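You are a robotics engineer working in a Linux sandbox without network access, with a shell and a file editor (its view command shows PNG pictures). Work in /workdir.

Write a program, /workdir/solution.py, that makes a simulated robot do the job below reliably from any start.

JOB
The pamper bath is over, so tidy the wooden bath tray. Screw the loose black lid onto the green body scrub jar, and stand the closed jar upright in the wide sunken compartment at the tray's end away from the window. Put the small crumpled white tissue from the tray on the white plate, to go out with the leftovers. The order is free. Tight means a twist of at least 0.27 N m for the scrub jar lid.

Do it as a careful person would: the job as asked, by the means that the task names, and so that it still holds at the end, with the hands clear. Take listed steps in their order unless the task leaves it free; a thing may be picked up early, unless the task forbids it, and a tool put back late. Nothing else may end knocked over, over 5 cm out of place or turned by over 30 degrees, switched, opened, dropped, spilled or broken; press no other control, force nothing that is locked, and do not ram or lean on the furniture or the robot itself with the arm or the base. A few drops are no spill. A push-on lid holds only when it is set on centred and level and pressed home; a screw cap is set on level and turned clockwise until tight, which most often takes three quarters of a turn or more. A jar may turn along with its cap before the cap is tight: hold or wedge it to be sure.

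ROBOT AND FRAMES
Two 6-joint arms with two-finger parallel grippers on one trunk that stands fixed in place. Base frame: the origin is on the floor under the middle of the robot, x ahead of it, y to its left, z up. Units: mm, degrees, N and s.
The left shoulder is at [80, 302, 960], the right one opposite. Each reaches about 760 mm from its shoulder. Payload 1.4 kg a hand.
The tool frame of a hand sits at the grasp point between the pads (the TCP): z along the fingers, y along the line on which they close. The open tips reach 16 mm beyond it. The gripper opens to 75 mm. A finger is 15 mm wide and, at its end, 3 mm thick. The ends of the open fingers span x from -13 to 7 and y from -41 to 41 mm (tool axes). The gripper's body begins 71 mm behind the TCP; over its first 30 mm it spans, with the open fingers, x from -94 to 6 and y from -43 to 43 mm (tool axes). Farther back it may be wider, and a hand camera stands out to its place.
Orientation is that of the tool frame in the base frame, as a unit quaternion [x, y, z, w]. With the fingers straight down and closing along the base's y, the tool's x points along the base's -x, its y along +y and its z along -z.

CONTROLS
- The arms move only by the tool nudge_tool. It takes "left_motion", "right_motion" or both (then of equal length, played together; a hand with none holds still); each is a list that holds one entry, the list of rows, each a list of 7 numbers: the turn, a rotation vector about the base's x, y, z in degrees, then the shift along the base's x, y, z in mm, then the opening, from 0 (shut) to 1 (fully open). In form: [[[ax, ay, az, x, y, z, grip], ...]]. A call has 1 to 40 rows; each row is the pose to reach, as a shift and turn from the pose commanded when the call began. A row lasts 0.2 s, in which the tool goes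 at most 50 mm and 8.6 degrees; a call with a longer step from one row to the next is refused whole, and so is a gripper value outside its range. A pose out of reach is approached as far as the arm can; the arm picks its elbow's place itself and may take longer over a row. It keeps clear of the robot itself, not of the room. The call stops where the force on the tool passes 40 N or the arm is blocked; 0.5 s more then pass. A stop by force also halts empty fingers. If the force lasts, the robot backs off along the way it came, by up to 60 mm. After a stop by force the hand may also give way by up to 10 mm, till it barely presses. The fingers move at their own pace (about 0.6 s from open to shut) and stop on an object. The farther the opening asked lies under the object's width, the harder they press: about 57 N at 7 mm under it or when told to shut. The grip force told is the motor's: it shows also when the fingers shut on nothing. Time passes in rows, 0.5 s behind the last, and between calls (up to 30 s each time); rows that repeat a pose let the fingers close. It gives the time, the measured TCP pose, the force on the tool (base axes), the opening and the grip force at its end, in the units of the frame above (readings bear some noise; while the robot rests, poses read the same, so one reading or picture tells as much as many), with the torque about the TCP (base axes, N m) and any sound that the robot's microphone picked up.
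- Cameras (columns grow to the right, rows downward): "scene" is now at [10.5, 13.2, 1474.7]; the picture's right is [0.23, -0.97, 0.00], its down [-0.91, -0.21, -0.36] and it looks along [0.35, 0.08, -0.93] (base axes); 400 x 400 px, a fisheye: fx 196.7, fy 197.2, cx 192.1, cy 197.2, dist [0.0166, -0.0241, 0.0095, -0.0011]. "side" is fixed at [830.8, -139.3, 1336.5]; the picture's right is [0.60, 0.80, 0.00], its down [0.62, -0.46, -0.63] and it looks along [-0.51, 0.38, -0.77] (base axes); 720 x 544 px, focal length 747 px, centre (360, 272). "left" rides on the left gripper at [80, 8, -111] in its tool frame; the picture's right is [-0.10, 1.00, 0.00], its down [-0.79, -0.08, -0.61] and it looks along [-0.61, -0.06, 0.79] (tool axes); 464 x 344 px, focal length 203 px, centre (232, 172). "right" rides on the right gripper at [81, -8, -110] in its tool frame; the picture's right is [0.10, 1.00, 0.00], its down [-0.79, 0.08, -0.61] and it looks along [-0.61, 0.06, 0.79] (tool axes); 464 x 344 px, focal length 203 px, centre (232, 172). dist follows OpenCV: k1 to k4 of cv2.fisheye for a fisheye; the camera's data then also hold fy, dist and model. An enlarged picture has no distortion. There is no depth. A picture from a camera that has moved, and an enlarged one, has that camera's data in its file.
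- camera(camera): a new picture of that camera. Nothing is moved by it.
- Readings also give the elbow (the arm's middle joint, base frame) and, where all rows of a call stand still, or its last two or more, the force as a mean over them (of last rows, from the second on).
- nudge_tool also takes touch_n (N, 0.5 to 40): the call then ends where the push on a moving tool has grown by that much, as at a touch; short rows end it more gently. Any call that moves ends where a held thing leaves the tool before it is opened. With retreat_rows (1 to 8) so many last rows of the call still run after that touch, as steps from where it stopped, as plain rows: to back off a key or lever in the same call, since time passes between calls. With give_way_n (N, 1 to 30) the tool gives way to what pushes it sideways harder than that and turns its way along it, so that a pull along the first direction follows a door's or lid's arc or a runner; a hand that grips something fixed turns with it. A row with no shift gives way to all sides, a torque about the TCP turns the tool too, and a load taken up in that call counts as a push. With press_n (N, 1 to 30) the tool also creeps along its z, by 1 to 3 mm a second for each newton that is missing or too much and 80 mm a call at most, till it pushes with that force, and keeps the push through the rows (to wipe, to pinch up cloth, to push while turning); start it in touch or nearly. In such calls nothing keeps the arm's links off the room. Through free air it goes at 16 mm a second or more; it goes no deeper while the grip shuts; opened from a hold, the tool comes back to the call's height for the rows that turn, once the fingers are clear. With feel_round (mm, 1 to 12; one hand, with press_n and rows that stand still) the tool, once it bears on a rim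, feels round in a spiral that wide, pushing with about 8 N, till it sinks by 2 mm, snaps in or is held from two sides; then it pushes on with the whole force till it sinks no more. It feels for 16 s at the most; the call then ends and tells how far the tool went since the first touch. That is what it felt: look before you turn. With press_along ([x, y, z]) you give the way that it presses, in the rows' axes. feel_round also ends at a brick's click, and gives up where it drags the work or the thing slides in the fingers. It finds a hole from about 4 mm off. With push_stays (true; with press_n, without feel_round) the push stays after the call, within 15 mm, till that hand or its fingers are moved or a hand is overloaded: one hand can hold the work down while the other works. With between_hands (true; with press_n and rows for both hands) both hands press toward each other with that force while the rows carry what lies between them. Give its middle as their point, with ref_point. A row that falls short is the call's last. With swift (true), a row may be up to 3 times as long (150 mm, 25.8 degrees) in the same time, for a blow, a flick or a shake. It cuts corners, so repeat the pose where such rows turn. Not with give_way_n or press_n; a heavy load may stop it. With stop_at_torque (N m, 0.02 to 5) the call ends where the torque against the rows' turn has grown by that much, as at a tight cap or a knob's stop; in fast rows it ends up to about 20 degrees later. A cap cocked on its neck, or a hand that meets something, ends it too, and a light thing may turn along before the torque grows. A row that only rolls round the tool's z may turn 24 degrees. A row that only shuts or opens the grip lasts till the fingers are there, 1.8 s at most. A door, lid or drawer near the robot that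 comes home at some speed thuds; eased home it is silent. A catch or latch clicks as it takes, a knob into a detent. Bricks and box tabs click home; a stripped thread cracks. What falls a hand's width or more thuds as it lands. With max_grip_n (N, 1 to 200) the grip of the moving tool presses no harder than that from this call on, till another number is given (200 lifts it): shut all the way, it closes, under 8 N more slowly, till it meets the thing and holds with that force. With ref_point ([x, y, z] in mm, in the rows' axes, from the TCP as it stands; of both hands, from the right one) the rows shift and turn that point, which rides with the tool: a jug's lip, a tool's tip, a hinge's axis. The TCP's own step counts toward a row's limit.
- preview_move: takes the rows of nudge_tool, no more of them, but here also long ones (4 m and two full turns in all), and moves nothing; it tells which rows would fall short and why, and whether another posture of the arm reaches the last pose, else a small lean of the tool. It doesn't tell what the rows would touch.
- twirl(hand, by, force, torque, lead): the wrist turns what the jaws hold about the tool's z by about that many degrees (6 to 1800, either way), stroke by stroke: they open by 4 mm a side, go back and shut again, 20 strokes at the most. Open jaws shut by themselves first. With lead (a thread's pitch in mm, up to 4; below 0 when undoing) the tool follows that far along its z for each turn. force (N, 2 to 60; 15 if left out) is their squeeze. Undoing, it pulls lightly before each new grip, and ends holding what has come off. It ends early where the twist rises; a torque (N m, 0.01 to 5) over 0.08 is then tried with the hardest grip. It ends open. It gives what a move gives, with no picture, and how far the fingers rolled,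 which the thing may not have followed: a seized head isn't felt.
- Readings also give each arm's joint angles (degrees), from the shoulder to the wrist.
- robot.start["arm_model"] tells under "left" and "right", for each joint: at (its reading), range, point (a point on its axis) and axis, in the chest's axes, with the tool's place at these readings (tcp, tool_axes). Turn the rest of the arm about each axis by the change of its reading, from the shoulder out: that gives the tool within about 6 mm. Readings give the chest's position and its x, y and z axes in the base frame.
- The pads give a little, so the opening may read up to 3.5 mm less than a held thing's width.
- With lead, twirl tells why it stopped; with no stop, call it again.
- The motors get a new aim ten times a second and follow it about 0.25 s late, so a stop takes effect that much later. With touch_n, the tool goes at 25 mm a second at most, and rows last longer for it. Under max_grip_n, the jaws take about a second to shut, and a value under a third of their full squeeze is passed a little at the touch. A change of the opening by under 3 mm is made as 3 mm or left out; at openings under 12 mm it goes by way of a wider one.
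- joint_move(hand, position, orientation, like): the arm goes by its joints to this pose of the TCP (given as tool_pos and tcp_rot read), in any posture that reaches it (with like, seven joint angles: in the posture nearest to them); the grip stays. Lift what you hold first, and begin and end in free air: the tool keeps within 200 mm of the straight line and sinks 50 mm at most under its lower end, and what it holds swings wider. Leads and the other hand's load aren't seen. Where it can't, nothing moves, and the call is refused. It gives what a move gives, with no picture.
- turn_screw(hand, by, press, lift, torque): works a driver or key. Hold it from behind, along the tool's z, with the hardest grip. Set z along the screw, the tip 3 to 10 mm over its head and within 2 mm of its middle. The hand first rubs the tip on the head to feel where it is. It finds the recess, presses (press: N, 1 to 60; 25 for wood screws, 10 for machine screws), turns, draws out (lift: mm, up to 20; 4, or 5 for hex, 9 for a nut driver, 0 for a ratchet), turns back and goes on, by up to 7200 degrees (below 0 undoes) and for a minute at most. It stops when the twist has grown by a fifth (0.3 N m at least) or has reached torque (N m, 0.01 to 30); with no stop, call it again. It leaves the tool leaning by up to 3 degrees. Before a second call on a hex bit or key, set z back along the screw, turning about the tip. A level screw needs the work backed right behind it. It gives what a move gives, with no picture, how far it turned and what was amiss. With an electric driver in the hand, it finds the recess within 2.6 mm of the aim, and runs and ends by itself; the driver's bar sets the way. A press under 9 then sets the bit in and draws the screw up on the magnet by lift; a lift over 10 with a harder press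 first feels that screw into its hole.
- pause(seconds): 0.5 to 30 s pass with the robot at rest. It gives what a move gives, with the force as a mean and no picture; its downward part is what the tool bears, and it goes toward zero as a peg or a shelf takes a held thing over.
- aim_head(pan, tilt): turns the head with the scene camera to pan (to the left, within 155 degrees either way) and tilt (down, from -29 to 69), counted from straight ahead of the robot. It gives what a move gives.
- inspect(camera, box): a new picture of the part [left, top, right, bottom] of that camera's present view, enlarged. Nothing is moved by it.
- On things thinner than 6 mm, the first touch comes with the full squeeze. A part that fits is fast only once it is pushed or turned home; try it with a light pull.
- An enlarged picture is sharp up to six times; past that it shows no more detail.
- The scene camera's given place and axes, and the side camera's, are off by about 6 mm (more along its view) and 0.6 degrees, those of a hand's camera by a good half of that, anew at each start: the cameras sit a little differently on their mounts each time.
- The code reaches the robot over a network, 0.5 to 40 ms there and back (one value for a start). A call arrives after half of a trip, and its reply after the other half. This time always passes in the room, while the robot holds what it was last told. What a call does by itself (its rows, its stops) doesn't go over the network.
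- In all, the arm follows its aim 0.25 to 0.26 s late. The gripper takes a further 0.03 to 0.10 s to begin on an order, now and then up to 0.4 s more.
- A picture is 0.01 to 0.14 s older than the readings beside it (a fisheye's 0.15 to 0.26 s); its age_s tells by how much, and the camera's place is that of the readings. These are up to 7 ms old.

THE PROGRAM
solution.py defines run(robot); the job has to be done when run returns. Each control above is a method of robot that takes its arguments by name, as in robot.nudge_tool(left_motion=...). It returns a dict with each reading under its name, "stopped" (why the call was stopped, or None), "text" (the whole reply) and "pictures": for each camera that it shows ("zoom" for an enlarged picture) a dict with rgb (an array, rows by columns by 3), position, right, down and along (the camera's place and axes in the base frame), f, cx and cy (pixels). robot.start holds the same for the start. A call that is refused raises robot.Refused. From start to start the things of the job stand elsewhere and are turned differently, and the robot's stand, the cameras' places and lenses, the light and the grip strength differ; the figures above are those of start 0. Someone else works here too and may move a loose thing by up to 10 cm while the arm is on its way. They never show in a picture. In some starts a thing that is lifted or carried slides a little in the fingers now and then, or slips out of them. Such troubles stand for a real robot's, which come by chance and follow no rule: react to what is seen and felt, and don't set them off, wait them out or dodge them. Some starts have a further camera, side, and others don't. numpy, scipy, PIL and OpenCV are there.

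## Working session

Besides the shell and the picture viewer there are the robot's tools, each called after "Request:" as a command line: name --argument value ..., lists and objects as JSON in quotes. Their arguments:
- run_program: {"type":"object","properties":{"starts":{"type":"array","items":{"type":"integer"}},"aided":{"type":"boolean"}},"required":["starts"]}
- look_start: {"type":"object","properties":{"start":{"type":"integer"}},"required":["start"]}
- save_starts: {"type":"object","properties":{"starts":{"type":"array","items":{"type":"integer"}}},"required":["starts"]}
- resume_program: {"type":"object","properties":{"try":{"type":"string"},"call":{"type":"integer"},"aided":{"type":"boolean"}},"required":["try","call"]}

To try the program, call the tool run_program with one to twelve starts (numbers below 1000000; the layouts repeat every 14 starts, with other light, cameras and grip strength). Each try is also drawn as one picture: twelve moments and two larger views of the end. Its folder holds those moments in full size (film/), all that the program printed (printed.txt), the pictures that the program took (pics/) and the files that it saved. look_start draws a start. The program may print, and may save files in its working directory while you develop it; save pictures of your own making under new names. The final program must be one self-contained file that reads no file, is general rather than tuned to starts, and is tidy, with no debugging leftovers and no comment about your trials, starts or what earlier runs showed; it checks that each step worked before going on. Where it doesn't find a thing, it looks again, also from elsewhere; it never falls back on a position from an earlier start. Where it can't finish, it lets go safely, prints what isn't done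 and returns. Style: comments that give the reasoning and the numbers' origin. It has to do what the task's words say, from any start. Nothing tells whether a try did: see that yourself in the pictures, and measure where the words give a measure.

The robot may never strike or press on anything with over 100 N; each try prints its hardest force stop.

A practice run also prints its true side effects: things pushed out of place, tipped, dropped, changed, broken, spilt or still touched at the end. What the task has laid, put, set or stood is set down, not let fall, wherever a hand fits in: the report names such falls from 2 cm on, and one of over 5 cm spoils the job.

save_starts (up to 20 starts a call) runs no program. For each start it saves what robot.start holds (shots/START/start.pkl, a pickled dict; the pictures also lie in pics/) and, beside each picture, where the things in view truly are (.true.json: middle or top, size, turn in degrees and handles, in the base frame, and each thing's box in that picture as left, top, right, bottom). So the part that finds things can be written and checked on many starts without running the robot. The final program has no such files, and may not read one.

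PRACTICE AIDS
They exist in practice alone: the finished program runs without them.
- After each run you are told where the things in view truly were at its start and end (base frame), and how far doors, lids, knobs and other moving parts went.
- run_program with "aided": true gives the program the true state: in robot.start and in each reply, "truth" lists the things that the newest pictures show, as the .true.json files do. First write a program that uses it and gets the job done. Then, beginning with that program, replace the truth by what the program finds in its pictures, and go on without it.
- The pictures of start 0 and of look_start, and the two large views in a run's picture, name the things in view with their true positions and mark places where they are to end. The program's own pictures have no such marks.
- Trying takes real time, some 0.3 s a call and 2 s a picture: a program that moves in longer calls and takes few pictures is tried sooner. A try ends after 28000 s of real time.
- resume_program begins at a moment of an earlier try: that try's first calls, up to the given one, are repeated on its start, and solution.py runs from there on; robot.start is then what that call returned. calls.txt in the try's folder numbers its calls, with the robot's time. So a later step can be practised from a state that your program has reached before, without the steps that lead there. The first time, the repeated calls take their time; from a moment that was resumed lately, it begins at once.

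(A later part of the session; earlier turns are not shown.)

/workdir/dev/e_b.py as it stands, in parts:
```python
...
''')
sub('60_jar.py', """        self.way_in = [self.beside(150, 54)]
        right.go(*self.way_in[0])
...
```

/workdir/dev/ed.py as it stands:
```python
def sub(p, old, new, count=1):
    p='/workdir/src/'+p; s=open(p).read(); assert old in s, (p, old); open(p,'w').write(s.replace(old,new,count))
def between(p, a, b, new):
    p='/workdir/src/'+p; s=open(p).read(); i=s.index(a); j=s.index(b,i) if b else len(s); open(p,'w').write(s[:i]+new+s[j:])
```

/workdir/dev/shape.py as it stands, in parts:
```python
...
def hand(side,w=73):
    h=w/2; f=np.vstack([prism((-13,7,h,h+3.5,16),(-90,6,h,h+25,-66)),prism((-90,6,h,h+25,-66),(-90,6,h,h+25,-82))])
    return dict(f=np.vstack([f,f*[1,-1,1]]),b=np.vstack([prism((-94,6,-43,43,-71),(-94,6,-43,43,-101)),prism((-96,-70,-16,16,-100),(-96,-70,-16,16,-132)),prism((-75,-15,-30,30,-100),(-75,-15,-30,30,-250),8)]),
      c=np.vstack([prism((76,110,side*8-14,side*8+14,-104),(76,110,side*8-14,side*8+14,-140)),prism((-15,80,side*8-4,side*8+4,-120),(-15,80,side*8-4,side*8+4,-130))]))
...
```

```bash
cd /workdir; cat src/50_bench* src/70_tissue* src/80_run*
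```

```text
# ---------------------------------------------------------------- looking and planning

PARKS = {"left": np.array([260.0, 520, 880]), "right": np.array([330.0, -300, 850])}   # out of the head's sight line
CLOSE_UP = (116, 20, 348, 192)    # the part of a hand's picture round and before the fingertips
GRIP_VIEW = (116, 50, 348, 222)   # the same for the lid between the fingers
JAR_VIEW = (94, 0, 370, 205)      # the same, wider, for a jar whose place is not sure
SIDE_VIEW = (120, 62, 344, 228)   # the same for the jar as the right hand comes up to it
CRUISE = 770.0                    # TCP height at which a carried jar clears everything but the glass


@functools.cache
def hand_cloud(width):
    """Points that fill the hand, its camera and the wrist, in tool axes."""
    camera = np.array([[x, y, z] for x in (74, 110) for y in (-26, 26) for z in (-138, -102)])
    wrist = drum(36, -250, -100)[::3] + [-45, 0, 0]
    shares = np.linspace(0, 1, 7)[:, None, None, None]
    parts = [part + shares * (part[:, None] - part) for part in hand_shape(width) + [camera, wrist]]
    return np.unique(np.vstack([part.reshape(-1, 3) for part in parts]).round(), axis=0)


def distance(points, posts):
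    """Least distance of the points from upright cylinders (middle, radius, bottom, top); negative inside."""
    least = np.inf
    for middle, radius, bottom, top in posts:
        out = np.linalg.norm(points[:, :2] - middle[:2], axis=1) - radius
        over = np.maximum(points[:, 2] - top, bottom - points[:, 2])
        gaps = np.where(np.maximum(out, over) < 0, np.maximum(out, over), np.hypot(out.clip(0), over.clip(0)))
        least = min(least, gaps.min())
    return least


class Bench:
    """The robot at the tray, and where it has seen the things."""

    def __init__(self, robot):
        self.robot = robot
        self.left, self.right = Arm(robot, "left"), Arm(robot, "right")
        self.left.other, self.right.other = self.right, self.left
        self.tray = self.plate = self.glass = None
        self.plate_rough = True                     # so far only the head has seen the plate
        self.jar = self.lid = self.tissue = None    # the jar's bottom, the lid's top, the tissue's middle

    def park(self, arm):
        if arm is self.left and arm.position[2] < CRUISE - 10:
            arm.go(at_height(arm.position, CRUISE), slack=20)
        arm.opening = 1.0
        arm.skew, arm.offset = Rotation.identity(), np.zeros(3)   # corrections hold only near where they were made
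        if np.linalg.norm(arm.position - PARKS[arm.side]) > 30:
            arm.glide(PARKS[arm.side], attitude(20, 0))

    def travel(self, arm, position, orientation, height=CRUISE, speed=25.0):
        """Up, across and down to a pose."""
        height = max(height, position[2])
        if arm.position[2] < height - 15:
            arm.go(at_height(arm.position, height), speed=speed)
        arm.go(at_height(position, height), orientation, speed)
        if position[2] < height:
            arm.go(position, orientation, speed / 2)

    def head_view(self, pan, tilt):
        self.robot.aim_head(pan=pan, tilt=tilt)
        return View(self.robot.inspect(camera="scene", box=[120, 120, 270, 270])["pictures"]["zoom"])

    def survey(self):
        """Look over the whole tray with the head, the arms out of the way."""
        for arm in (self.right, self.left):
            if not arm.calibrated:
                self.calibrate(arm)
            self.park(arm)
        for pan, tilt in ((22, 59), (0, 59), (42, 59), (20, 45), (-25, 59)):
            view = self.head_view(pan, tilt)
            tray, tray_match = find_tray(view)
            plate, plate_match = find_plate(view, tray.point(0, 350, 0), 200)
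            if tray_match > 0.5 and plate_match > 0.6:
                break
        else:
            raise Trouble("the tray with its plate is not in sight")
        self.tray, self.plate, self.plate_rough = tray, plate, True
        self.glass = find_glass(view, tray.point(0, 500, 0), 120)[0]
        self.jar = sure(find_label(view, tray.point(0, 200, DECK), (170, 170, 0)), 0.3)
        if self.jar is not None and tray.local(self.jar)[1] < SLOT + JAR_RADIUS:
            self.jar = find_label(view, at_height(self.jar, FLOOR), (20, 20, 0))[0]
        self.lid = self.spot_lid(view)
        self.tissue = self.spot_tissue(view)

    def only_wood(self, view):
        """Blank out all but the tray's free top; the things on and round it have grey and white patches of their own."""
        view.clear *= view.shadow(np.array([self.tray.point(across, along, z) for across in (-TRAY_HALF, TRAY_HALF)
                                            for along in (0, 610) for z in (DECK, DECK + TISSUE_HEIGHT)]))
        view.hide(self.plate + ring(PLATE_RADIUS - 8))
        view.hide(at_height(self.glass, 0) + drum(*GLASS_BOWL))
        if self.jar is not None:
            view.hide(self.jar + drum(JAR_RADIUS, 0, JAR_HEIGHT))
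        view.grid = self.tray.axes
        return view

    def spot_lid(self, view):
        return sure(find_lid(self.only_wood(view), self.tray.point(0, 200, 0), (TRAY_HALF - 35, 170, 0)), 0.5)

    def spot_tissue(self, view):
        return sure(find_tissue(self.only_wood(view), self.tray.point(0, 420, 0), (TRAY_HALF - 15, 200, 0)), 0.55)

    def sightings(self, first, spot, stretches):
        """Places where a thing seems to be: the first one, then those that the hand sees from above the tray."""
        if first is not None:
            yield first
        for across, along in stretches:
            place = spot(self.overlook(across, along))
            if place is not None:
                yield place

    def look(self, arm, box=None):
        """A picture of the hand's camera, with the hand itself blanked out."""
        if box:
            picture = self.robot.inspect(camera=arm.side, box=[int(edge) for edge in box])["pictures"]["zoom"]
        else:
            picture = self.robot.camera(camera=arm.side)["pictures"][arm.side]
        return self.seen(arm, picture)

    def close_up(self, arm, view, place):
        """An enlarged picture of what lies round this place in the hand's view."""
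        half = np.array([76, 57])
        middle = np.clip(view.project(place), half, view.blue.shape[::-1] - half)
        return self.look(arm, (*(middle - half), *(middle + half)))

    def seen(self, arm, picture):
        view = View(picture, arm)
        for part in hand_shape(arm.read("grip_width")):
            view.hide(arm.to_world(part))
        return view

    def calibrate(self, arm):
        """Find the camera's true place on the hand; the ground behind the fingertips must differ from them."""
        for _ in range(3):
            picture = self.robot.inspect(camera=arm.side, box=[150, 100, 314, 222])["pictures"]["zoom"]
            lens, match = find_lens(arm, View(picture, arm))
            if match > 0.7:
                arm.lens, arm.calibrated = lens, True
                return
            arm.go(arm.position + [30, 0, 0], turn(20 * UP) * arm.orientation)
        raise Trouble(f"the {arm.side} camera does not make out its fingertips")

    def register(self, arm, hidden=()):
        """Correct the arm's readings by laying the outlines of tray and plate on its picture, which is returned."""
        picture = self.robot.camera(camera=arm.side)["pictures"][arm.side]
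        view, tcp = self.seen(arm, picture), arm.position
        for corners in hidden:
            view.hide(corners)
        rails, (rim, round_rim) = self.tray.outline(view.eye), circle(PLATE_RADIUS, count=64)

        def outline(change):
            # Moving the things the opposite way is the same as moving the camera.
            points, ahead = joined([rails, (self.plate + rim + [*change[6:], 0], round_rim)])
            back = turn(-change[:3])
            return tcp + back.apply(points - tcp - change[3:6]), back.apply(ahead)

        def fit(tilt, spread):
            # The glossy frame's inner edge lies some 10 pixels from its outer one, which in plain brightness is steeper.
            return view.fit(view.blue ** 2, outline, np.r_[tilt, np.zeros(6)], np.repeat(spread, [3, 3, 2]), 16,
                            faint=5, rivals=14)

        change, match = (None, 0) if self.plate_rough else fit((0, 0), (1.2, 4, 1.0))
        if match < 0.75:
            fits = [fit(tilt, (3, 10, 5.0 if self.plate_rough else 1.5)) for tilt in lattice((4, 4), 4)]
            change, match = max(fits, key=lambda pair: pair[1])
        if match < 0.55:
            raise Trouble(f"the {arm.side} camera does not make out the tray")
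        arm.correct(change[:3], change[3:6])
        if self.plate_rough:
            self.plate, self.plate_rough = self.plate + [*change[6:], 0], False
        return self.seen(arm, picture)

    def overlook(self, across, along):
        """Bring the left hand over the tray, or as near to that as it reaches well, and look at rails and plate."""
        frame = attitude(self.tray.heading - 90, 12)
        for back in range(0, 150, 10):
            position = self.tray.point(across - back, along, CRUISE)
            if self.reach(self.left, position, frame) > 10:
                break
        self.travel(self.left, position, frame)
        return self.register(self.left)

    def posts(self):
        """Plate and glass as upright cylinders."""
        return [(self.plate, PLATE_RADIUS, DECK, PLATE_RIM + 5), (self.glass, GLASS_FOOT, DECK, DECK + 5),
                (self.glass, 8, DECK, 700), (self.glass, *GLASS_BOWL)]

    def clearance(self, points, posts):
        """Least distance of the points from the tray's rails and the posts."""
        across, _, z = self.tray.local(points).T
        rails = np.hypot((np.abs(np.abs(across) - TRAY_HALF + 7) - 7).clip(0), (z - END_BAR).clip(0))
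        return min(rails.min(), distance(points, posts))

    def reach(self, arm, position, orientation):
        """Degrees left to the joint limits in this pose."""
        return arm.chain.comfort(arm.solve(position, orientation, arm.chain.at))


def sure(finding, enough):
    place, match = finding
    return place if match >= enough else None


# ---------------------------------------------------------------- the tissue

TISSUE_OPENING = 54.0    # a little more than its longest side, and still slim enough for the things beside it
PLATE_VIEW = (-45, 320)   # above this place on the tray the hand sees the whole plate
TISSUE_LIFT = 40.0       # clears wrapper, rails and the plate's rim, yet a slip would be no real fall


class TissueJob:
    """The tissue lies beside the wine glass, so the hand comes in flat from the side, under the bowl."""

    name = "putting the tissue on the plate"

    def __init__(self, bench):
        self.bench, self.left = bench, bench.left
        self.wrapper = None
        self.carried = False

    def work(self):
        bench = self.bench
        bench.overlook(10, 190)
        view = bench.overlook(*PLATE_VIEW)
        if (self.carried or bench.tissue is None) and tissue_on_plate(view, bench.plate) > 1:
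            return
        spot = find_free_spot(view, bench.plate) - bench.plate
        self.take()
        self.put(spot)
        if tissue_on_plate(bench.overlook(*PLATE_VIEW), bench.plate) < 1:
            raise Trouble("the tissue does not show on the plate")

    def put_aside(self):
        """After a mishap the tissue may be set down wherever it is."""

    def room(self, position, frame):
        """How much the hand in this pose has to spare, each thing counted by what a touch would do to it."""
        bench = self.bench
        if bench.reach(self.left, position, frame) < 6:
            return -np.inf
        cloud = hand_cloud(TISSUE_OPENING)
        points = position + frame.apply(cloud)
        behind_tips = points[cloud[:, 2] < -15]
        across, _, z = bench.tray.local(behind_tips).T
        tray = np.hypot((np.abs(across) - TRAY_HALF).clip(0), (z - END_BAR).clip(0)).min()
        plate, foot, *glass = bench.posts()
        room = min(distance(points, glass), 10 + min(tray, distance(behind_tips, [plate]), distance(points, [foot])))
        if self.wrapper is not None:
            dome = [(self.wrapper, WRAPPER_RADIUS, DECK, self.wrapper[2] + 4),
                    (self.wrapper, 0.65 * WRAPPER_RADIUS, DECK, DECK + WRAPPER_HEIGHT)]
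            room = min(room, 20 + distance(points, dome))
        return room

    def approach(self, place, leans, enough):
        """Heading and lean with the most room at this place; of equal ones, that straight from the shoulder."""
        natural = azimuth(place - self.left.chain.points[0])
        room, heading, lean = max((min(self.room(place, attitude(natural + swing, lean)), enough) - 0.01 * abs(swing)
                                   - 0.01 * lean, natural + swing, lean) for swing in range(-72, 73, 8) for lean in leans)
        if room < 8:
            raise Trouble("the hand has no room there")
        return heading, lean

    def hover(self, heading, rise, leans):
        """Go to a pose behind and above the tissue, as upright as the glass and the arm's reach allow, and look.

        Returns None where there is no room for that.
        """
        bench, left = self.bench, self.left
        for back in (50, 75, 100):
            for lean in leans:
                position, frame = bench.tissue - back * level(heading) + rise * UP, attitude(heading, lean)
                if self.room(position, frame) > 25:
                    left.settle(position, frame, within=4, speed=18, tries=2)
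                    return bench.close_up(left, bench.register(left), bench.tissue)
        return None

    def take(self):
        bench, left = self.bench, self.left
        left.opening = TISSUE_OPENING / 75
        for guess in bench.sightings(bench.tissue, bench.spot_tissue, (PLATE_VIEW, (-40, 390))):
            bench.tissue = guess
            view = self.hover(azimuth(guess - left.chain.points[0]) - 20, 160, (20, 26, 32))
            bench.tissue = view and sure(find_tissue(view, guess, (30, 30, 0)), 0.5)
            if bench.tissue is not None:
                break
        else:
            raise Trouble("the tissue is not in sight")
        self.wrapper = sure(find_wrapper(view, bench.tissue, 70), 0.5)
        heading, lean = self.approach(bench.tissue + 3 * UP, range(24, 69, 4), 26)
        frame, ahead, aside = attitude(heading, lean), level(heading), level(heading + 90)
        # From this low the picture tells the tissue's bearing well, but not its distance.
        view = self.hover(heading, 105, (min(lean, 38), lean))
        seen = view and sure(find_tissue(view, bench.tissue, (20, 20, 0)), 0.4)
        if seen is None:
            raise Trouble("the tissue is not where it was")
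        grip = bench.tissue + aside * ((seen - bench.tissue) @ aside) + 3 * UP - 3 * ahead
        left.settle(grip - 28 * ahead + 32 * UP, frame, within=2, speed=12, tries=3)
        left.go(grip, frame, speed=5, touching=True)
        left.grasp(8, 48, "tissue", firmly=False)
        self.carried = True
        left.go(left.position - 6 * ahead + TISSUE_LIFT * UP, frame, speed=6)

    def put(self, spot):
        """Lay the tissue down at this offset from the plate's middle."""
        bench, left = self.bench, self.left
        for _ in range(3):
            down = at_height(bench.plate + spot, PLATE_WELL + TISSUE_HEIGHT / 2 + 3)
            frame = attitude(*self.approach(down, (32, 36, 40), 20))
            above = at_height(down, left.position[2])
            left.go((left.position + above) / 2, speed=12)   # out from under the glass before the hand rights itself
            left.go(above, frame, speed=12)
            plate = sure(find_plate(bench.look(left), bench.plate, 110), 0.5)
            if plate is None or np.linalg.norm(plate - bench.plate) < 20:
                break
            bench.plate = plate
        left.settle(down + 12 * UP, frame, within=3, tries=2)
        left.go(down, frame, speed=3, push=1.0)
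        left.open(left.read("grip_width") + 16)
        left.go(left.position + 45 * UP - 20 * level(left.heading), speed=6)


# ---------------------------------------------------------------- the whole job

ATTEMPTS = 6


def tried(robot, step, *arguments):
    """Whether the step went through; if not, the reason is printed."""
    try:
        step(*arguments)
    except (Trouble, robot.Refused) as trouble:
        print(f"Trouble: {trouble}.")
        return False
    return True


def attempt(bench, job):
    bench.survey()
    job.work()


def recover(robot, bench, job):
    """Put down what the hands hold, at its place or else where they are, and take them away from it."""
    if not tried(robot, job.put_aside):
        tried(robot, job.put_aside)   # a slip on the way changes what is left to do
    for arm in (bench.right, bench.left):
        if arm.grip:
            tried(robot, arm.set_down)
        # Fingers that have shut on nothing stay shut until they are out, so as to push nothing over.
        if arm.opening == 0 and arm.read("grip_width") > 8:
            tried(robot, arm.release, arm.read("grip_width") + 16)
    if bench.left.position[2] < CRUISE - 10:
        tried(robot, bench.left.back_off, 60)


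def run(robot):
    bench = Bench(robot)
    for job in (JarJob(bench), TissueJob(bench)):
        for _ in range(ATTEMPTS):
            if tried(robot, attempt, bench, job):
                print(f"Done: {job.name}.")
                break
            recover(robot, bench, job)
        else:
            print(f"Not done: {job.name}.")
    for arm in (bench.right, bench.left):
        tried(robot, bench.park, arm)
```

```bash
cd /workdir; cat src/60_jar*
```

```text
# ---------------------------------------------------------------- the jar

NECK_GRIP = 3.0        # TCP over the rim: the pads then lie on the neck and miss the wider body
LID_GRIP = 5.0         # TCP over the lid's top: the tips end 2 mm above its lower edge
JAR_WEIGHT = 3.0
HOVER = 715.0          # the fingertips then pass 15 mm above the jar, however it stands
HOOK_TIP, HOOK_DEPTH = 20.0, 6.5     # the lid's tilt while it is hooked on, and its low edge's depth under the rim
HOLD_HEADING = 68.0    # from here the right hand passes between the robot's shoulder and the tray's corner
HOLD_TILT, HOLD_LEAN = 20.0, 67.0    # together nearly square, so that the left hand can turn above the right
CARRY_HEIGHT = 610.0   # of the upright jar's bottom: it clears the bars, and the lid by 8 mm
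# The tilted jar's bottom: here it clears the bars by 10 mm, and the right hand's camera stays 45 mm short of the tray.
HOLD_PLACE = (0.0, 74.0, 618.0)
# The driving arm reads the lid's 0.27 N m plus its own friction, the holding arm reads it less its friction.
TIGHT_DRIVING, TIGHT_HOLDING, TWIST_LIMIT = 0.6, 0.35, 0.85


class JarJob:
    """The lid is as wide as the open hand, and the light jar spins along well before the lid is tight.

    So the jar goes into the compartment first, which makes room to slide the hand onto the lid. The lid is started
    there, lifted with the jar, and tightened in the air while the right hand holds the jar from the side.
    """

    name = "closing the scrub jar and standing it in the end compartment"

    def __init__(self, bench):
        self.bench, self.left, self.right = bench, bench.left, bench.right
        self.jar_axis = self.lid_axis = UP
        self.capped = self.tight = False
        self.with_jar = False       # the left hand has the jar, not just the lid
        self.top_in_hand = None     # middle of the lid's top, or where that would be on the open jar, in tool axes
        self.axis_in_hand = None
        self.way_in = []            # poses through which the right hand has come up to the jar

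    def work(self):
        """Look at the jar, do what it needs next, stand it in the compartment and look again."""
        self.bench.overlook(10, 190)
        for _ in range(4):
            self.see_jar()
            if self.tight and self.in_slot():
                return
            if self.capped or self.in_slot():
                self.close_jar()
            else:
                self.take_jar()
            self.stand_jar()
        raise Trouble("the jar does not stand upright in the compartment")

    def close_jar(self):
        if self.capped:
            self.take_lid_on_jar()
        else:
            self.take_lid()
            self.put_lid()
        if self.in_slot() and not self.tight:
            self.start_thread()
        self.lift_jar()
        for _ in range(3):
            if not self.tight:
                self.swing_jar(HOLD_HEADING - 15, HOLD_TILT)
                self.hold_jar()
                self.tight = self.screw()
                self.let_go_of_jar()
        if not self.tight:
            raise Trouble("the lid does not get tight")

    def put_aside(self):
        """After a mishap: the jar goes into the compartment, a loose lid back on the tray."""
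        left, right = self.left, self.right
        if right.grip and not left.grip:
            right.set_down()
        if self.way_in:
            self.let_go_of_jar()
        if left.grip and self.with_jar:
            self.stand_jar()
        elif left.grip:
            self.lay_lid_down()

    @property
    def across(self):
        """Heading across the tray, which is nearly straight away from the left shoulder."""
        return self.bench.tray.heading - 90

    @property
    def slot(self):
        return self.bench.tray.point(0, SLOT, FLOOR)

    @property
    def rim(self):
        return self.bench.jar + JAR_HEIGHT * self.jar_axis

    def in_slot(self):
        """Upright on the compartment's floor, with room for the fingers to either side."""
        across, along, z = self.bench.tray.local(self.bench.jar)
        return angle(self.jar_axis) < 8 and abs(across) < 45 and abs(along - SLOT) < 18 and z < (FLOOR + DECK) / 2

    def jar_body(self):
        return self.bench.jar + tilting(UP, self.jar_axis).apply(drum(JAR_RADIUS + 3, 0, CLOSED_HEIGHT))

    def held(self):
        """Top and axis of what the left hand holds."""
        return self.left.to_world(self.top_in_hand), self.left.orientation.apply(self.axis_in_hand)

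    def note_held(self, top, axis):
        self.top_in_hand = self.left.to_tool(top) * [1, 0, 1]   # the fingers centre it
        self.axis_in_hand = self.left.orientation.inv().apply(axis)

    def held_body(self, height):
        top, axis = self.held()
        return top + tilting(UP, axis).apply(drum(LID_RADIUS + 5, -height - 2, 2))

    def upright(self, heading):
        """The hand's orientation at this heading in which what it holds is upright."""
        return tilting(attitude(heading, 0).apply(self.axis_in_hand), UP) * attitude(heading, 0)

    def resting(self, place, axis, heights, slack):
        """A thing that looks about upright at a known height is so, and the rest is the hand's own error."""
        height = min(heights, key=lambda z: abs(z - place[2]))
        if angle(axis) > slack or abs(height - place[2]) > 9:
            return place, axis
        self.left.correct(np.zeros(3), (height - place[2]) * UP)
        return at_height(place, height), UP

    def approach(self, grip, axis, leans, posts):
        """Orientation and way forward that bring the hand onto a round thing, as square to the tray as may be."""
        bench, cloud, tilt, best = self.bench, hand_cloud(75), tilting(UP, axis), (-np.inf,)
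        for lean in leans:
            for swing in (0, 15, -15, 30, -30, 45, -45, 60, -60, 75, -75, 90, -90):
                frame, ahead = tilt * attitude(self.across + swing, lean), tilt.apply(level(self.across + swing))
                if min(bench.reach(self.left, grip + way, frame) for way in (8 * ahead, 45 * UP)) > 4:
                    room = min(bench.clearance(grip + way * ahead + frame.apply(cloud), bench.posts() + posts)
                               for way in (-28, -12, 4))
                    if room > 7:
                        return frame, ahead
                    best = max(best, (room, frame, ahead), key=lambda choice: choice[0])
        if best[0] < 0:
            raise Trouble("the hand has no room to take hold")
        return best[1:]

    def see_jar(self):
        """Find from above where and how the jar stands, and whether the lid is on it."""
        bench, left = self.bench, self.left
        guesses = [bench.jar, self.slot, bench.tray.point(-45, 200, DECK), bench.tray.point(45, 200, DECK)]
        for bench.jar in (guess for guess in guesses if guess is not None):
            above = at_height(bench.jar, HOVER) - 10 * level(self.across)
            bench.travel(left, above, self.approach(above, UP, (16, 22, 28), [])[0], height=HOVER, speed=18)
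            self.jar_axis = UP
            bench.register(left, [self.jar_body()])
            seen = sure(find_jar(bench.look(left, JAR_VIEW), bench.jar), 0.42)
            if seen:
                bench.jar, self.jar_axis = self.resting(*seen[:2], (DECK, FLOOR), 8)
                self.capped, self.tight = seen[2], seen[2] and self.tight
                return
        bench.jar = None
        raise Trouble("the jar is not in sight")

    def see_mouth(self, view, span):
        rim = sure(find_mouth(view, self.rim, self.jar_axis, (span, span, 8)), 0.45)
        if rim is not None:
            self.bench.jar, self.jar_axis = self.resting(rim - JAR_HEIGHT * self.jar_axis, self.jar_axis, (DECK, FLOOR), 8)
        return rim is not None

    def see_lid(self, box, span, enough=0.55):
        pose = sure(fit_lying_lid(self.bench.look(self.left, box), self.bench.lid, span), enough)
        if pose is not None:
            self.bench.lid, self.lid_axis = self.resting(*pose, (DECK + LID_HEIGHT,), 5)
        return pose is not None

    def see_held_lid(self):
        """Take note if the lid has slid in the fingers by more than the picture errs."""
        top, axis = self.held()
        pose = sure(fit_raised_lid(self.bench.look(self.left, GRIP_VIEW), top, axis), 0.5)
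        if pose is not None and (np.linalg.norm(pose[0] - top) > 3 or angle(pose[1], axis) > 3):
            self.note_held(*pose)

    def see_held_jar(self):
        """The same for the jar, which also shows that it hangs from the lid at all."""
        bottom, axis = self.hanging()
        pose = sure(fit_label(self.bench.look(self.left, CLOSE_UP), bottom, axis, (16, 16, 12)), 0.4)
        if pose is None:
            self.with_jar, self.left.load = not self.capped, 0.0
            raise Trouble("the jar does not hang in the hand")
        if np.linalg.norm(pose[0] - bottom) > 6 or angle(pose[1], axis) > 5:
            self.note_held(pose[0] + CLOSED_HEIGHT * pose[1], pose[1])

    def take_jar(self):
        """Lift the open jar by its neck."""
        bench, left = self.bench, self.left
        frame = self.approach(self.rim + NECK_GRIP * self.jar_axis, self.jar_axis, (16, 22, 28, 8), [])[0]
        left.go(self.rim + 45 * self.jar_axis, frame, speed=15)
        left.settle(self.rim + 24 * self.jar_axis, frame, within=3, speed=10, tries=2)
        if not self.see_mouth(bench.look(left, CLOSE_UP), 16):
            raise Trouble("the jar is not where it was")
        grip = self.rim + NECK_GRIP * self.jar_axis
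        left.settle(grip + 19 * self.jar_axis, frame, within=1.2)
        left.settle(grip, frame, within=2.0, speed=5, tries=2)
        left.grasp(62, 71, "jar's neck")
        self.note_held(bench.jar + CLOSED_HEIGHT * self.jar_axis, self.jar_axis)
        self.lift_jar()

    def take_lid(self):
        """Come down behind the lid and slide on: the lid then finds its own way between the fingers."""
        bench, left = self.bench, self.left
        jar = [(bench.jar, JAR_RADIUS, FLOOR, FLOOR + JAR_HEIGHT)]
        for bench.lid in bench.sightings(bench.lid, bench.spot_lid, ((0, 190), (-30, 260))):
            frame, ahead = self.approach(bench.lid + LID_GRIP * UP, UP, (22, 26, 30, 16), jar)
            bench.travel(left, bench.lid - 28 * ahead + 70 * UP, frame, height=700)
            bench.register(left, [self.jar_body()])
            if self.see_lid(CLOSE_UP, 30):
                break
        else:
            raise Trouble("the lid is not in sight")
        frame, ahead = self.approach(bench.lid + LID_GRIP * self.lid_axis, self.lid_axis, (22, 26, 30, 16), jar)
        left.settle(bench.lid - 28 * ahead + 26 * self.lid_axis, frame, speed=6, tries=3)
        if not self.see_lid(CLOSE_UP, 12):
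            raise Trouble("the lid is not where it was")
        grip = bench.lid + LID_GRIP * self.lid_axis
        left.settle(grip - 28 * ahead, frame, speed=6, tries=3)
        left.go(grip + 2 * ahead, frame, speed=4, touching=True)
        self.with_jar = False
        left.grasp(70, 74.6, "lid")
        self.see_lid(GRIP_VIEW, 16, 0.25)   # sliding on pushes it along a little
        self.note_held(bench.lid, self.lid_axis)
        left.go(left.position + 30 * UP, frame, speed=8)

    def take_lid_on_jar(self):
        """Sliding on would tip the jar, so the fingertips first centre it from just behind its widest place."""
        bench, left = self.bench, self.left
        top, axis = bench.jar + (CLOSED_HEIGHT + 2) * self.jar_axis, self.jar_axis
        frame, ahead = self.approach(top + LID_GRIP * axis, axis, (22, 26, 30, 16), [])
        left.go(top - 28 * ahead + 45 * axis, frame, speed=12)
        left.settle(top - 28 * ahead + 26 * axis, frame, speed=6, tries=3)
        (top, _), match = fit_raised_lid(bench.look(left, CLOSE_UP), top, axis)
        if match < 0.4:
            raise Trouble("the jar is not where it was")
        grip = top + LID_GRIP * axis
        left.settle(grip - 28 * ahead, frame, speed=6, tries=3)
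        self.with_jar = True
        for way in (-15, 0):
            left.release()
            left.go(grip + way * ahead, frame, speed=3, touching=True)
            left.grasp(66, 74.6, "lid")
            grip += left.orientation.apply(left.to_tool(grip) * [0, -1, 0])
        self.note_held(top, axis)
        self.see_held_lid()

    def lay_lid_down(self):
        """Put the lid on the free stretch between compartment and plate, to be taken anew."""
        bench, left = self.bench, self.left
        frame = self.upright(self.across)
        top = bench.tray.point(10, 195, DECK + LID_HEIGHT + 12)
        bench.travel(left, top - frame.apply(self.top_in_hand), frame, height=700, speed=15)
        left.set_down()
        left.release()
        left.go(left.position - 14 * level(left.heading) + 20 * UP, speed=3)   # straight up, it would cling

    def hooked(self, edge, tip):
        """The hand's pose that has the lid tipped up by `tip`, its rear lower inner edge at `edge`."""
        aside = level(self.across + 90)
        frame = turn(-tip * aside) * self.upright(self.across)
        axis = frame.apply(self.axis_in_hand)
        top = edge + THREAD_RADIUS * np.cross(aside, axis) + LID_HEIGHT * axis
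        return top - frame.apply(self.top_in_hand), frame

    def put_lid(self):
        """Hook the tilted lid behind the neck, draw it forward and close it like a hinge.

        The lid fits within a millimetre, which the arm cannot hit; this way its skirt centres the jar instead.
        """
        bench, left = self.bench, self.left
        ahead = level(self.across)
        for _ in range(3):
            bench.travel(left, *self.hooked(self.rim + 20 * UP + 6 * ahead, 0), height=690, speed=15)
            self.see_held_lid()
            view = bench.register(left, [self.jar_body(), self.held_body(LID_HEIGHT)])
            view.hide(self.held_body(LID_HEIGHT))
            if not self.see_mouth(view, 20):
                raise Trouble("the jar is not where it was")
            edge = self.rim - THREAD_RADIUS * ahead - HOOK_DEPTH * UP
            left.settle(*self.hooked(edge - 14 * ahead + 17 * UP, HOOK_TIP), within=2, tries=3)
            left.settle(*self.hooked(edge - 14 * ahead, HOOK_TIP), speed=4, within=1.5, tries=2)
            left.go(*self.hooked(edge + 8 * ahead, HOOK_TIP), speed=2, touching=True)
            left.follow([self.hooked(edge + (8 + 3 * s) * ahead, HOOK_TIP * (1 - s)) for s in eased(12)], touching=True)
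            left.go(left.position - 2 * UP - 2 * ahead, speed=1.5, push=3.0)
            self.see_held_lid()
            # On the rim the lid stands its full height above it; over the neck it sinks by 8 mm.
            if self.held()[0][2] < self.rim[2] + LID_HEIGHT - 4:
                self.capped = self.with_jar = True
                return
            left.go(left.position + 20 * UP, speed=4)
        raise Trouble("the lid does not sink onto the neck")

    def start_thread(self):
        """Wind the wrist back, then screw as far as it goes; pressing down keeps the jar from turning along."""
        left, pivot = self.left, self.held()[0]
        left.sweep(pivot, UP, left.sweep_room(pivot, UP, 1), push=3.0)
        left.sweep(pivot, UP, -left.sweep_room(pivot, UP, -1), push=12.0)
        left.go(left.position, touching=True)

    def hanging(self):
        """Bottom and axis of the jar as it hangs in the hand."""
        top, axis = self.held()
        return top - CLOSED_HEIGHT * axis, axis

    def carrying(self, bottom, heading, tilt):
        """The hand's pose that holds the jar there, its top tilted away from the right hand."""
        frame = turn(tilt * level(HOLD_HEADING + 90)) * self.upright(heading)
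        return bottom + frame.apply(CLOSED_HEIGHT * self.axis_in_hand - self.top_in_hand), frame

    def lift_jar(self):
        left, (bottom, axis) = self.left, self.hanging()
        self.with_jar, left.load = True, JAR_WEIGHT
        left.go(left.position + (CARRY_HEIGHT - bottom[2] + JAR_RADIUS * np.hypot(*axis[:2])) * UP, speed=6)
        self.see_held_jar()

    def swing_jar(self, heading, tilt):
        """Bring the hanging jar above the compartment, turned and tilted."""
        left = self.left
        if abs(heading - left.heading) > 20:
            left.sweep(*self.hanging(), heading - left.heading)
        place = self.bench.tray.point(*HOLD_PLACE) if tilt else at_height(self.slot, CARRY_HEIGHT)
        left.settle(*self.carrying(place, heading, tilt), within=3, speed=10, tries=2)
        self.bench.register(left, [self.held_body(CLOSED_HEIGHT)])
        self.see_held_jar()

    def beside(self, distance, rise):
        """The right hand's pose that far from the hanging jar's axis, leaning as far as its wrist allows."""
        bottom, axis = self.hanging()
        position = bottom + 20 * axis - distance * level(HOLD_HEADING) + rise * UP
        for lean in np.arange(HOLD_LEAN, 30, -1):
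            if self.bench.reach(self.right, position, attitude(HOLD_HEADING, lean)) > 3:
                break
        return position, attitude(HOLD_HEADING, lean)

    def hold_jar(self):
        """Steer the right hand onto the hanging jar by its label."""
        right, (bottom, axis) = self.right, self.hanging()
        self.way_in = [self.beside(112, 45)]
        right.glide(*self.way_in[0])   # a straight way would fold the forearm against the robot's shoulder
        for distance, rise, span in ((105, 10, 36), (65, 12, 12)):
            self.way_in.append(self.beside(distance, rise))
            right.settle(*self.way_in[-1], within=2.5, speed=12, tries=3)
            pose = sure(fit_closed_jar(self.bench.look(right, SIDE_VIEW), bottom, axis, (span,) * 3), 0.3)
            if pose is None:
                raise Trouble("the right hand does not see the jar")
            swing = 0.9 * np.degrees(np.cross(pose[1], axis))
            right.correct(swing, bottom - right.position - turn(swing).apply(pose[0] - right.position))
        right.settle(*self.beside(42, 10), within=1.5, tries=3)
        # The fingertips stop just short of the jar's widest place, which would only barely pass between them.
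        right.go(*self.beside(19, 7), speed=4)
        right.grasp(66, 74, "jar")

    def screw(self):
        """Turn the lid step by step until both arms feel it tight; False if the wrist runs out first."""
        left, right = self.left, self.right
        pivot, axis = self.hanging()
        arm, frame, room = left.position - pivot, left.orientation, left.sweep_room(pivot, axis, -1)
        driving = 0.0
        for _ in range(50):
            done = -(left.orientation * frame.inv()).as_rotvec(degrees=True) @ axis % 360
            # The wrist is a spring: aiming a set angle past the lid bounds the twist that it can exert.
            aim = (done + 20) % 360 - 20 + driving / STIFFNESS[-1] + (9 if driving < 0.25 else 3)
            if aim > room:
                return False
            swing = turn(-aim * axis)
            left.go(pivot + swing.apply(arm), swing * frame, touching=True)
            driving, holding = left.twist(pivot, axis), -right.twist(pivot, axis)
            if driving > TIGHT_DRIVING and holding > (TIGHT_HOLDING if driving < TWIST_LIMIT else 0.27):
                return True
            if driving > TWIST_LIMIT:
                break
        raise Trouble("something other than the thread holds the lid back")

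    def let_go_of_jar(self):
        """Unwind the left wrist first, or the jar would snap round as the right hand opens."""
        self.left.go(self.left.position, touching=True)
        self.right.open()
        while self.way_in:
            self.right.go(*self.way_in[-1], speed=6 if len(self.way_in) > 2 else 20, slack=20)
            self.way_in.pop()

    def stand_jar(self):
        """Lower the jar between the compartment's walls until the floor bears it."""
        bench, left = self.bench, self.left
        self.swing_jar(self.across, 0)
        standing, frame = self.carrying(self.slot, self.across, 0)
        left.settle(standing + 30 * UP, frame, within=2.5)
        left.go(standing + 4 * UP, frame, speed=5)
        left.go(standing - UP, frame, speed=2, push=JAR_WEIGHT + 1.5)
        # The walls are 23 mm high, so a jar that has caught on one stays well above the floor.
        if left.position[2] > standing[2] + 12:
            left.go(standing + 40 * UP, frame, speed=5)
            raise Trouble("the jar does not sink to the compartment's floor")
        bench.jar = at_height(self.hanging()[0], FLOOR)
        left.release()
        left.go(left.position + 30 * UP, speed=3)   # the lid fits the open hand so snugly that any other way drags it
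```

```bash
cd /workdir; cat dev/dbg.py dev/r1.py dev/r3.py
```

```text
# ================= development only =================
import os, pickle, sys, traceback
np.set_printoptions(precision=1, suppress=True, linewidth=200)
def stack(): return [f.name for f in traceback.extract_stack()[:-2] if f.name not in ('<lambda>', 'drive', 'run', '<module>', '_run_module_as_main', '_run_code', 'main', 'tried', 'attempt', '_run', 'run_path')]
class Spy:
    def __init__(s, robot, inject):
        s.r, s.start, s.Refused, s.n, s.truth, s.inject = robot, robot.start, robot.Refused, 0, {}, list(inject)
        s.note(robot.start)
    def note(s, rep):
        for t in rep.get('truth') or []: s.truth[t['name']] = t
    def slip(s, kw, who):
        """dev injection: (names in the stack, how many such calls to pass, share of the rows, opening)"""
        if not s.inject or 'left_motion' not in kw: return None
        names, skip, share, mode = s.inject[0]
        if not all(n in who for n in names): return None
        if skip: s.inject[0] = (names, skip - 1, share, mode); return None
        s.inject.pop(0); rows = kw['left_motion'][0]; k = max(1, int(len(rows) * share))
        print('   INJECT', names, share, mode)
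        s.r.nudge_tool(left_motion=[rows[:k]]); s.r.nudge_tool(left_motion=[[[0] * 6 + [1.0]] * 2]); s.n += 2
        if mode == 'up': s.r.nudge_tool(left_motion=[[[0, 0, 0, 0, 0, z, 1.0] for z in (3, 8, 14, 20, 25)]]); s.n += 1
        rep = s.r.nudge_tool(left_motion=[[[0] * 6 + [0.0]] * 2]); rep['stopped'] = 'injected: the held thing left the tool'
        return rep
    def __getattr__(s, name):
        if name.startswith('__'): raise AttributeError(name)
        f = getattr(s.r, name)
        def call(**kw):
            who = stack()[-8:]
            rep = s.slip(kw, who) or f(**kw); s.n += 1; s.note(rep); s.last = rep
            if 'left_tool_pos' in rep: TRACE.append(dict(n=s.n, name=name, who=who, kw={k: v for k, v in kw.items() if 'motion' not in k}, truth={t['name']: t for t in rep.get('truth') or []}, tool=BENCH and (BENCH.left.skew, BENCH.left.offset), **{k: v for k, v in rep.items() if k not in ('pictures', 'truth')}))
            if rep.get('stopped'): print('   STOP', s.n, '>'.join(who), rep['stopped'][:90])
            for line in rep['text'].split('\n'):
                if any(w in line.lower() for w in ('sound', 'heard', 'thud', 'click', 'crack', 'slid', 'slip')): print('   TEXT', s.n, line[:200])
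            return rep
        return call
SPY = None; BENCH = None; SHOTS = []; TRACE = []
def true_tray():
    c = np.array(SPY.truth["bath tray's end compartment"]['top']); k = round((c[0] - 368) / 35.36)
    return Tray(np.array([589.8 + 35.36 * k, 320.8 - 35.36 * k, 0]) - 402.8 * level(45), 45)
def tru(name):
    t = SPY.truth.get(name)
    return 'n/a' if not t or "bath tray's end compartment" not in SPY.truth else f"{true_tray().local(np.array(t['centre']))} t{t['tilt']}"
def loc(p): return None if p is None or BENCH.tray is None else BENCH.tray.local(p)
def armtxt(A): return f"{A.side[0].upper()} {loc(A.position)} h{A.heading:.0f} w{A.read('grip_width'):.1f}"
_init = Bench.__init__
def init(self, robot):
    global BENCH
    _init(self, robot); BENCH = self
Bench.__init__ = init
_look = Bench.seen
def seen(self, arm, picture):
    v = _look(self, arm, picture)
    if not SHOTS or SHOTS[-1]['picture'] is not picture:
        who = [w for w in stack() if w not in ('look', 'register', 'close_up', 'work', 'close_jar')]
        SHOTS.append(dict(picture=picture, n=SPY.n, where=who[-1], who=who))
        print(f"  [{len(SHOTS)-1}] c{SPY.n} {'>'.join(who[-2:])}", armtxt(arm), *(('| tis', tru('crumpled tissue'), 'plate', tru('snack plate')) if {'take', 'put'} & set(who) else ('| jar', tru('body scrub jar'), 'lid', tru('scrub jar lid'))))
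    SHOTS[-1].update(arm={k: x for k, x in arm.__dict__.items() if k not in ('robot', 'reply', 'chain', 'other')}, reply={k: x for k, x in arm.reply.items() if k != 'pictures'}, truth=dict(SPY.truth), bench={k: x for k, x in self.__dict__.items() if k in ('plate', 'jar', 'lid', 'tissue', 'glass')}, tray=(self.tray.end, self.tray.heading))
    return v
Bench.seen = seen
_cor = Arm.correct
def correct(self, r, s):
    _cor(self, r, s)
    if np.any(r): print('     corr', r, s, f"m{sys._getframe(1).f_locals.get('match', 0):.2f}")
Arm.correct = correct
def wrapfind(name):
    f = globals()[name]
    def g(*a, **k):
        r = f(*a, **k); caller = sys._getframe(1).f_code.co_name
        if BENCH.tray is not None and not caller.startswith(('find_', 'fit_')):
            if not isinstance(r, tuple): print('     ' + name, f'{r:.2f}')
            elif not isinstance(r[0], tuple): print('     ' + name, loc(r[0]), f'{r[1]:.2f}')
            elif caller.startswith(('see_held', 'hold_jar')): print('     ' + name, 'dev', BENCH.tray.axes @ (r[0][0] - a[1]), (BENCH.tray.axes @ (r[0][1] - a[2]) * 57)[:2], f'{r[1]:.2f}')
            else: print('     ' + name, loc(r[0][0]), (BENCH.tray.axes @ r[0][1] * 57)[:2], f'{r[1]:.2f}')
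        return r
    globals()[name] = g
for _n in 'find_mouth fit_lying_lid fit_raised_lid find_tissue find_wrapper fit_label fit_closed_jar find_jar tissue_on_plate find_plate find_lid find_label'.split(): wrapfind(_n)
_tw = Arm.twist
def twist(self, p, a):
    r = _tw(self, p, a)
    print(f'{r:.2f}', end=' ' if self.side == 'left' else f' h{BENCH.left.heading:.0f} | ')
    return r
Arm.twist = twist
_run = run
def drive(robot, inject=()):
    global SPY
    SPY = Spy(robot, inject)
    try: _run(SPY)
    except Exception: print('CRASH', traceback.format_exc()[-900:])
    print('END call', SPY.n, 't', SPY.last.get('time_s'))
    pickle.dump((SPY.start, SHOTS), open('shots.pkl', 'wb')); pickle.dump(TRACE, open('trace.pkl', 'wb'))
    print(' ' * 2500)
def run(robot):
    print(os.getcwd())
    drive(robot)
def run(robot):
    s = int(os.getcwd().split('start')[-1])
    plan = PLANS.get(s, [])
    drive(robot, plan)
PLANS = {
 28: [(['stand_jar', 'swing_jar', 'settle'], 0, 0.5, 'up')],     # open jar, half way to the slot
 29: [(['stand_jar', 'swing_jar', 'settle'], 0, 0.75, 'up')],
 30: [(['put_lid', 'travel'], 0, 0.6, '')],      # lid on the way up
 31: [(['put_lid', 'travel'], 1, 0.5, '')],      # lid on the way over
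 32: [(['close_jar', 'swing_jar', 'sweep'], 0, 0.5, 'up')],      # half-closed jar above the slot
 33: [(['close_jar', 'swing_jar', 'settle'], 0, 0.9, 'up')],      # half-closed jar, tilted
 35: [(['put', 'go'], 0, 0.6, '')],      # tissue early
 36: [(['put', 'go'], 1, 0.5, '')],      # tissue later
}
```

```bash
cd /workdir/dev && PYTHONPATH=. python3 - <<'E'
from ed import sub
sub('80_run.py', '''    except (Trouble, robot.Refused) as trouble:
''', '''    except (Trouble, robot.Refused, ValueError) as trouble:   # the last is a fit that finds nothing to work on
''')
sub('60_jar.py', '''else 0.27):
                return True
''', '''else 0.27):
                print(f"The lid is tight: {driving:.2f} N m in the turning hand, {holding:.2f} N m in the holding hand.")
                return True
''')
E
cd /workdir; ./build r1
```

```text
1656 solution.py
```

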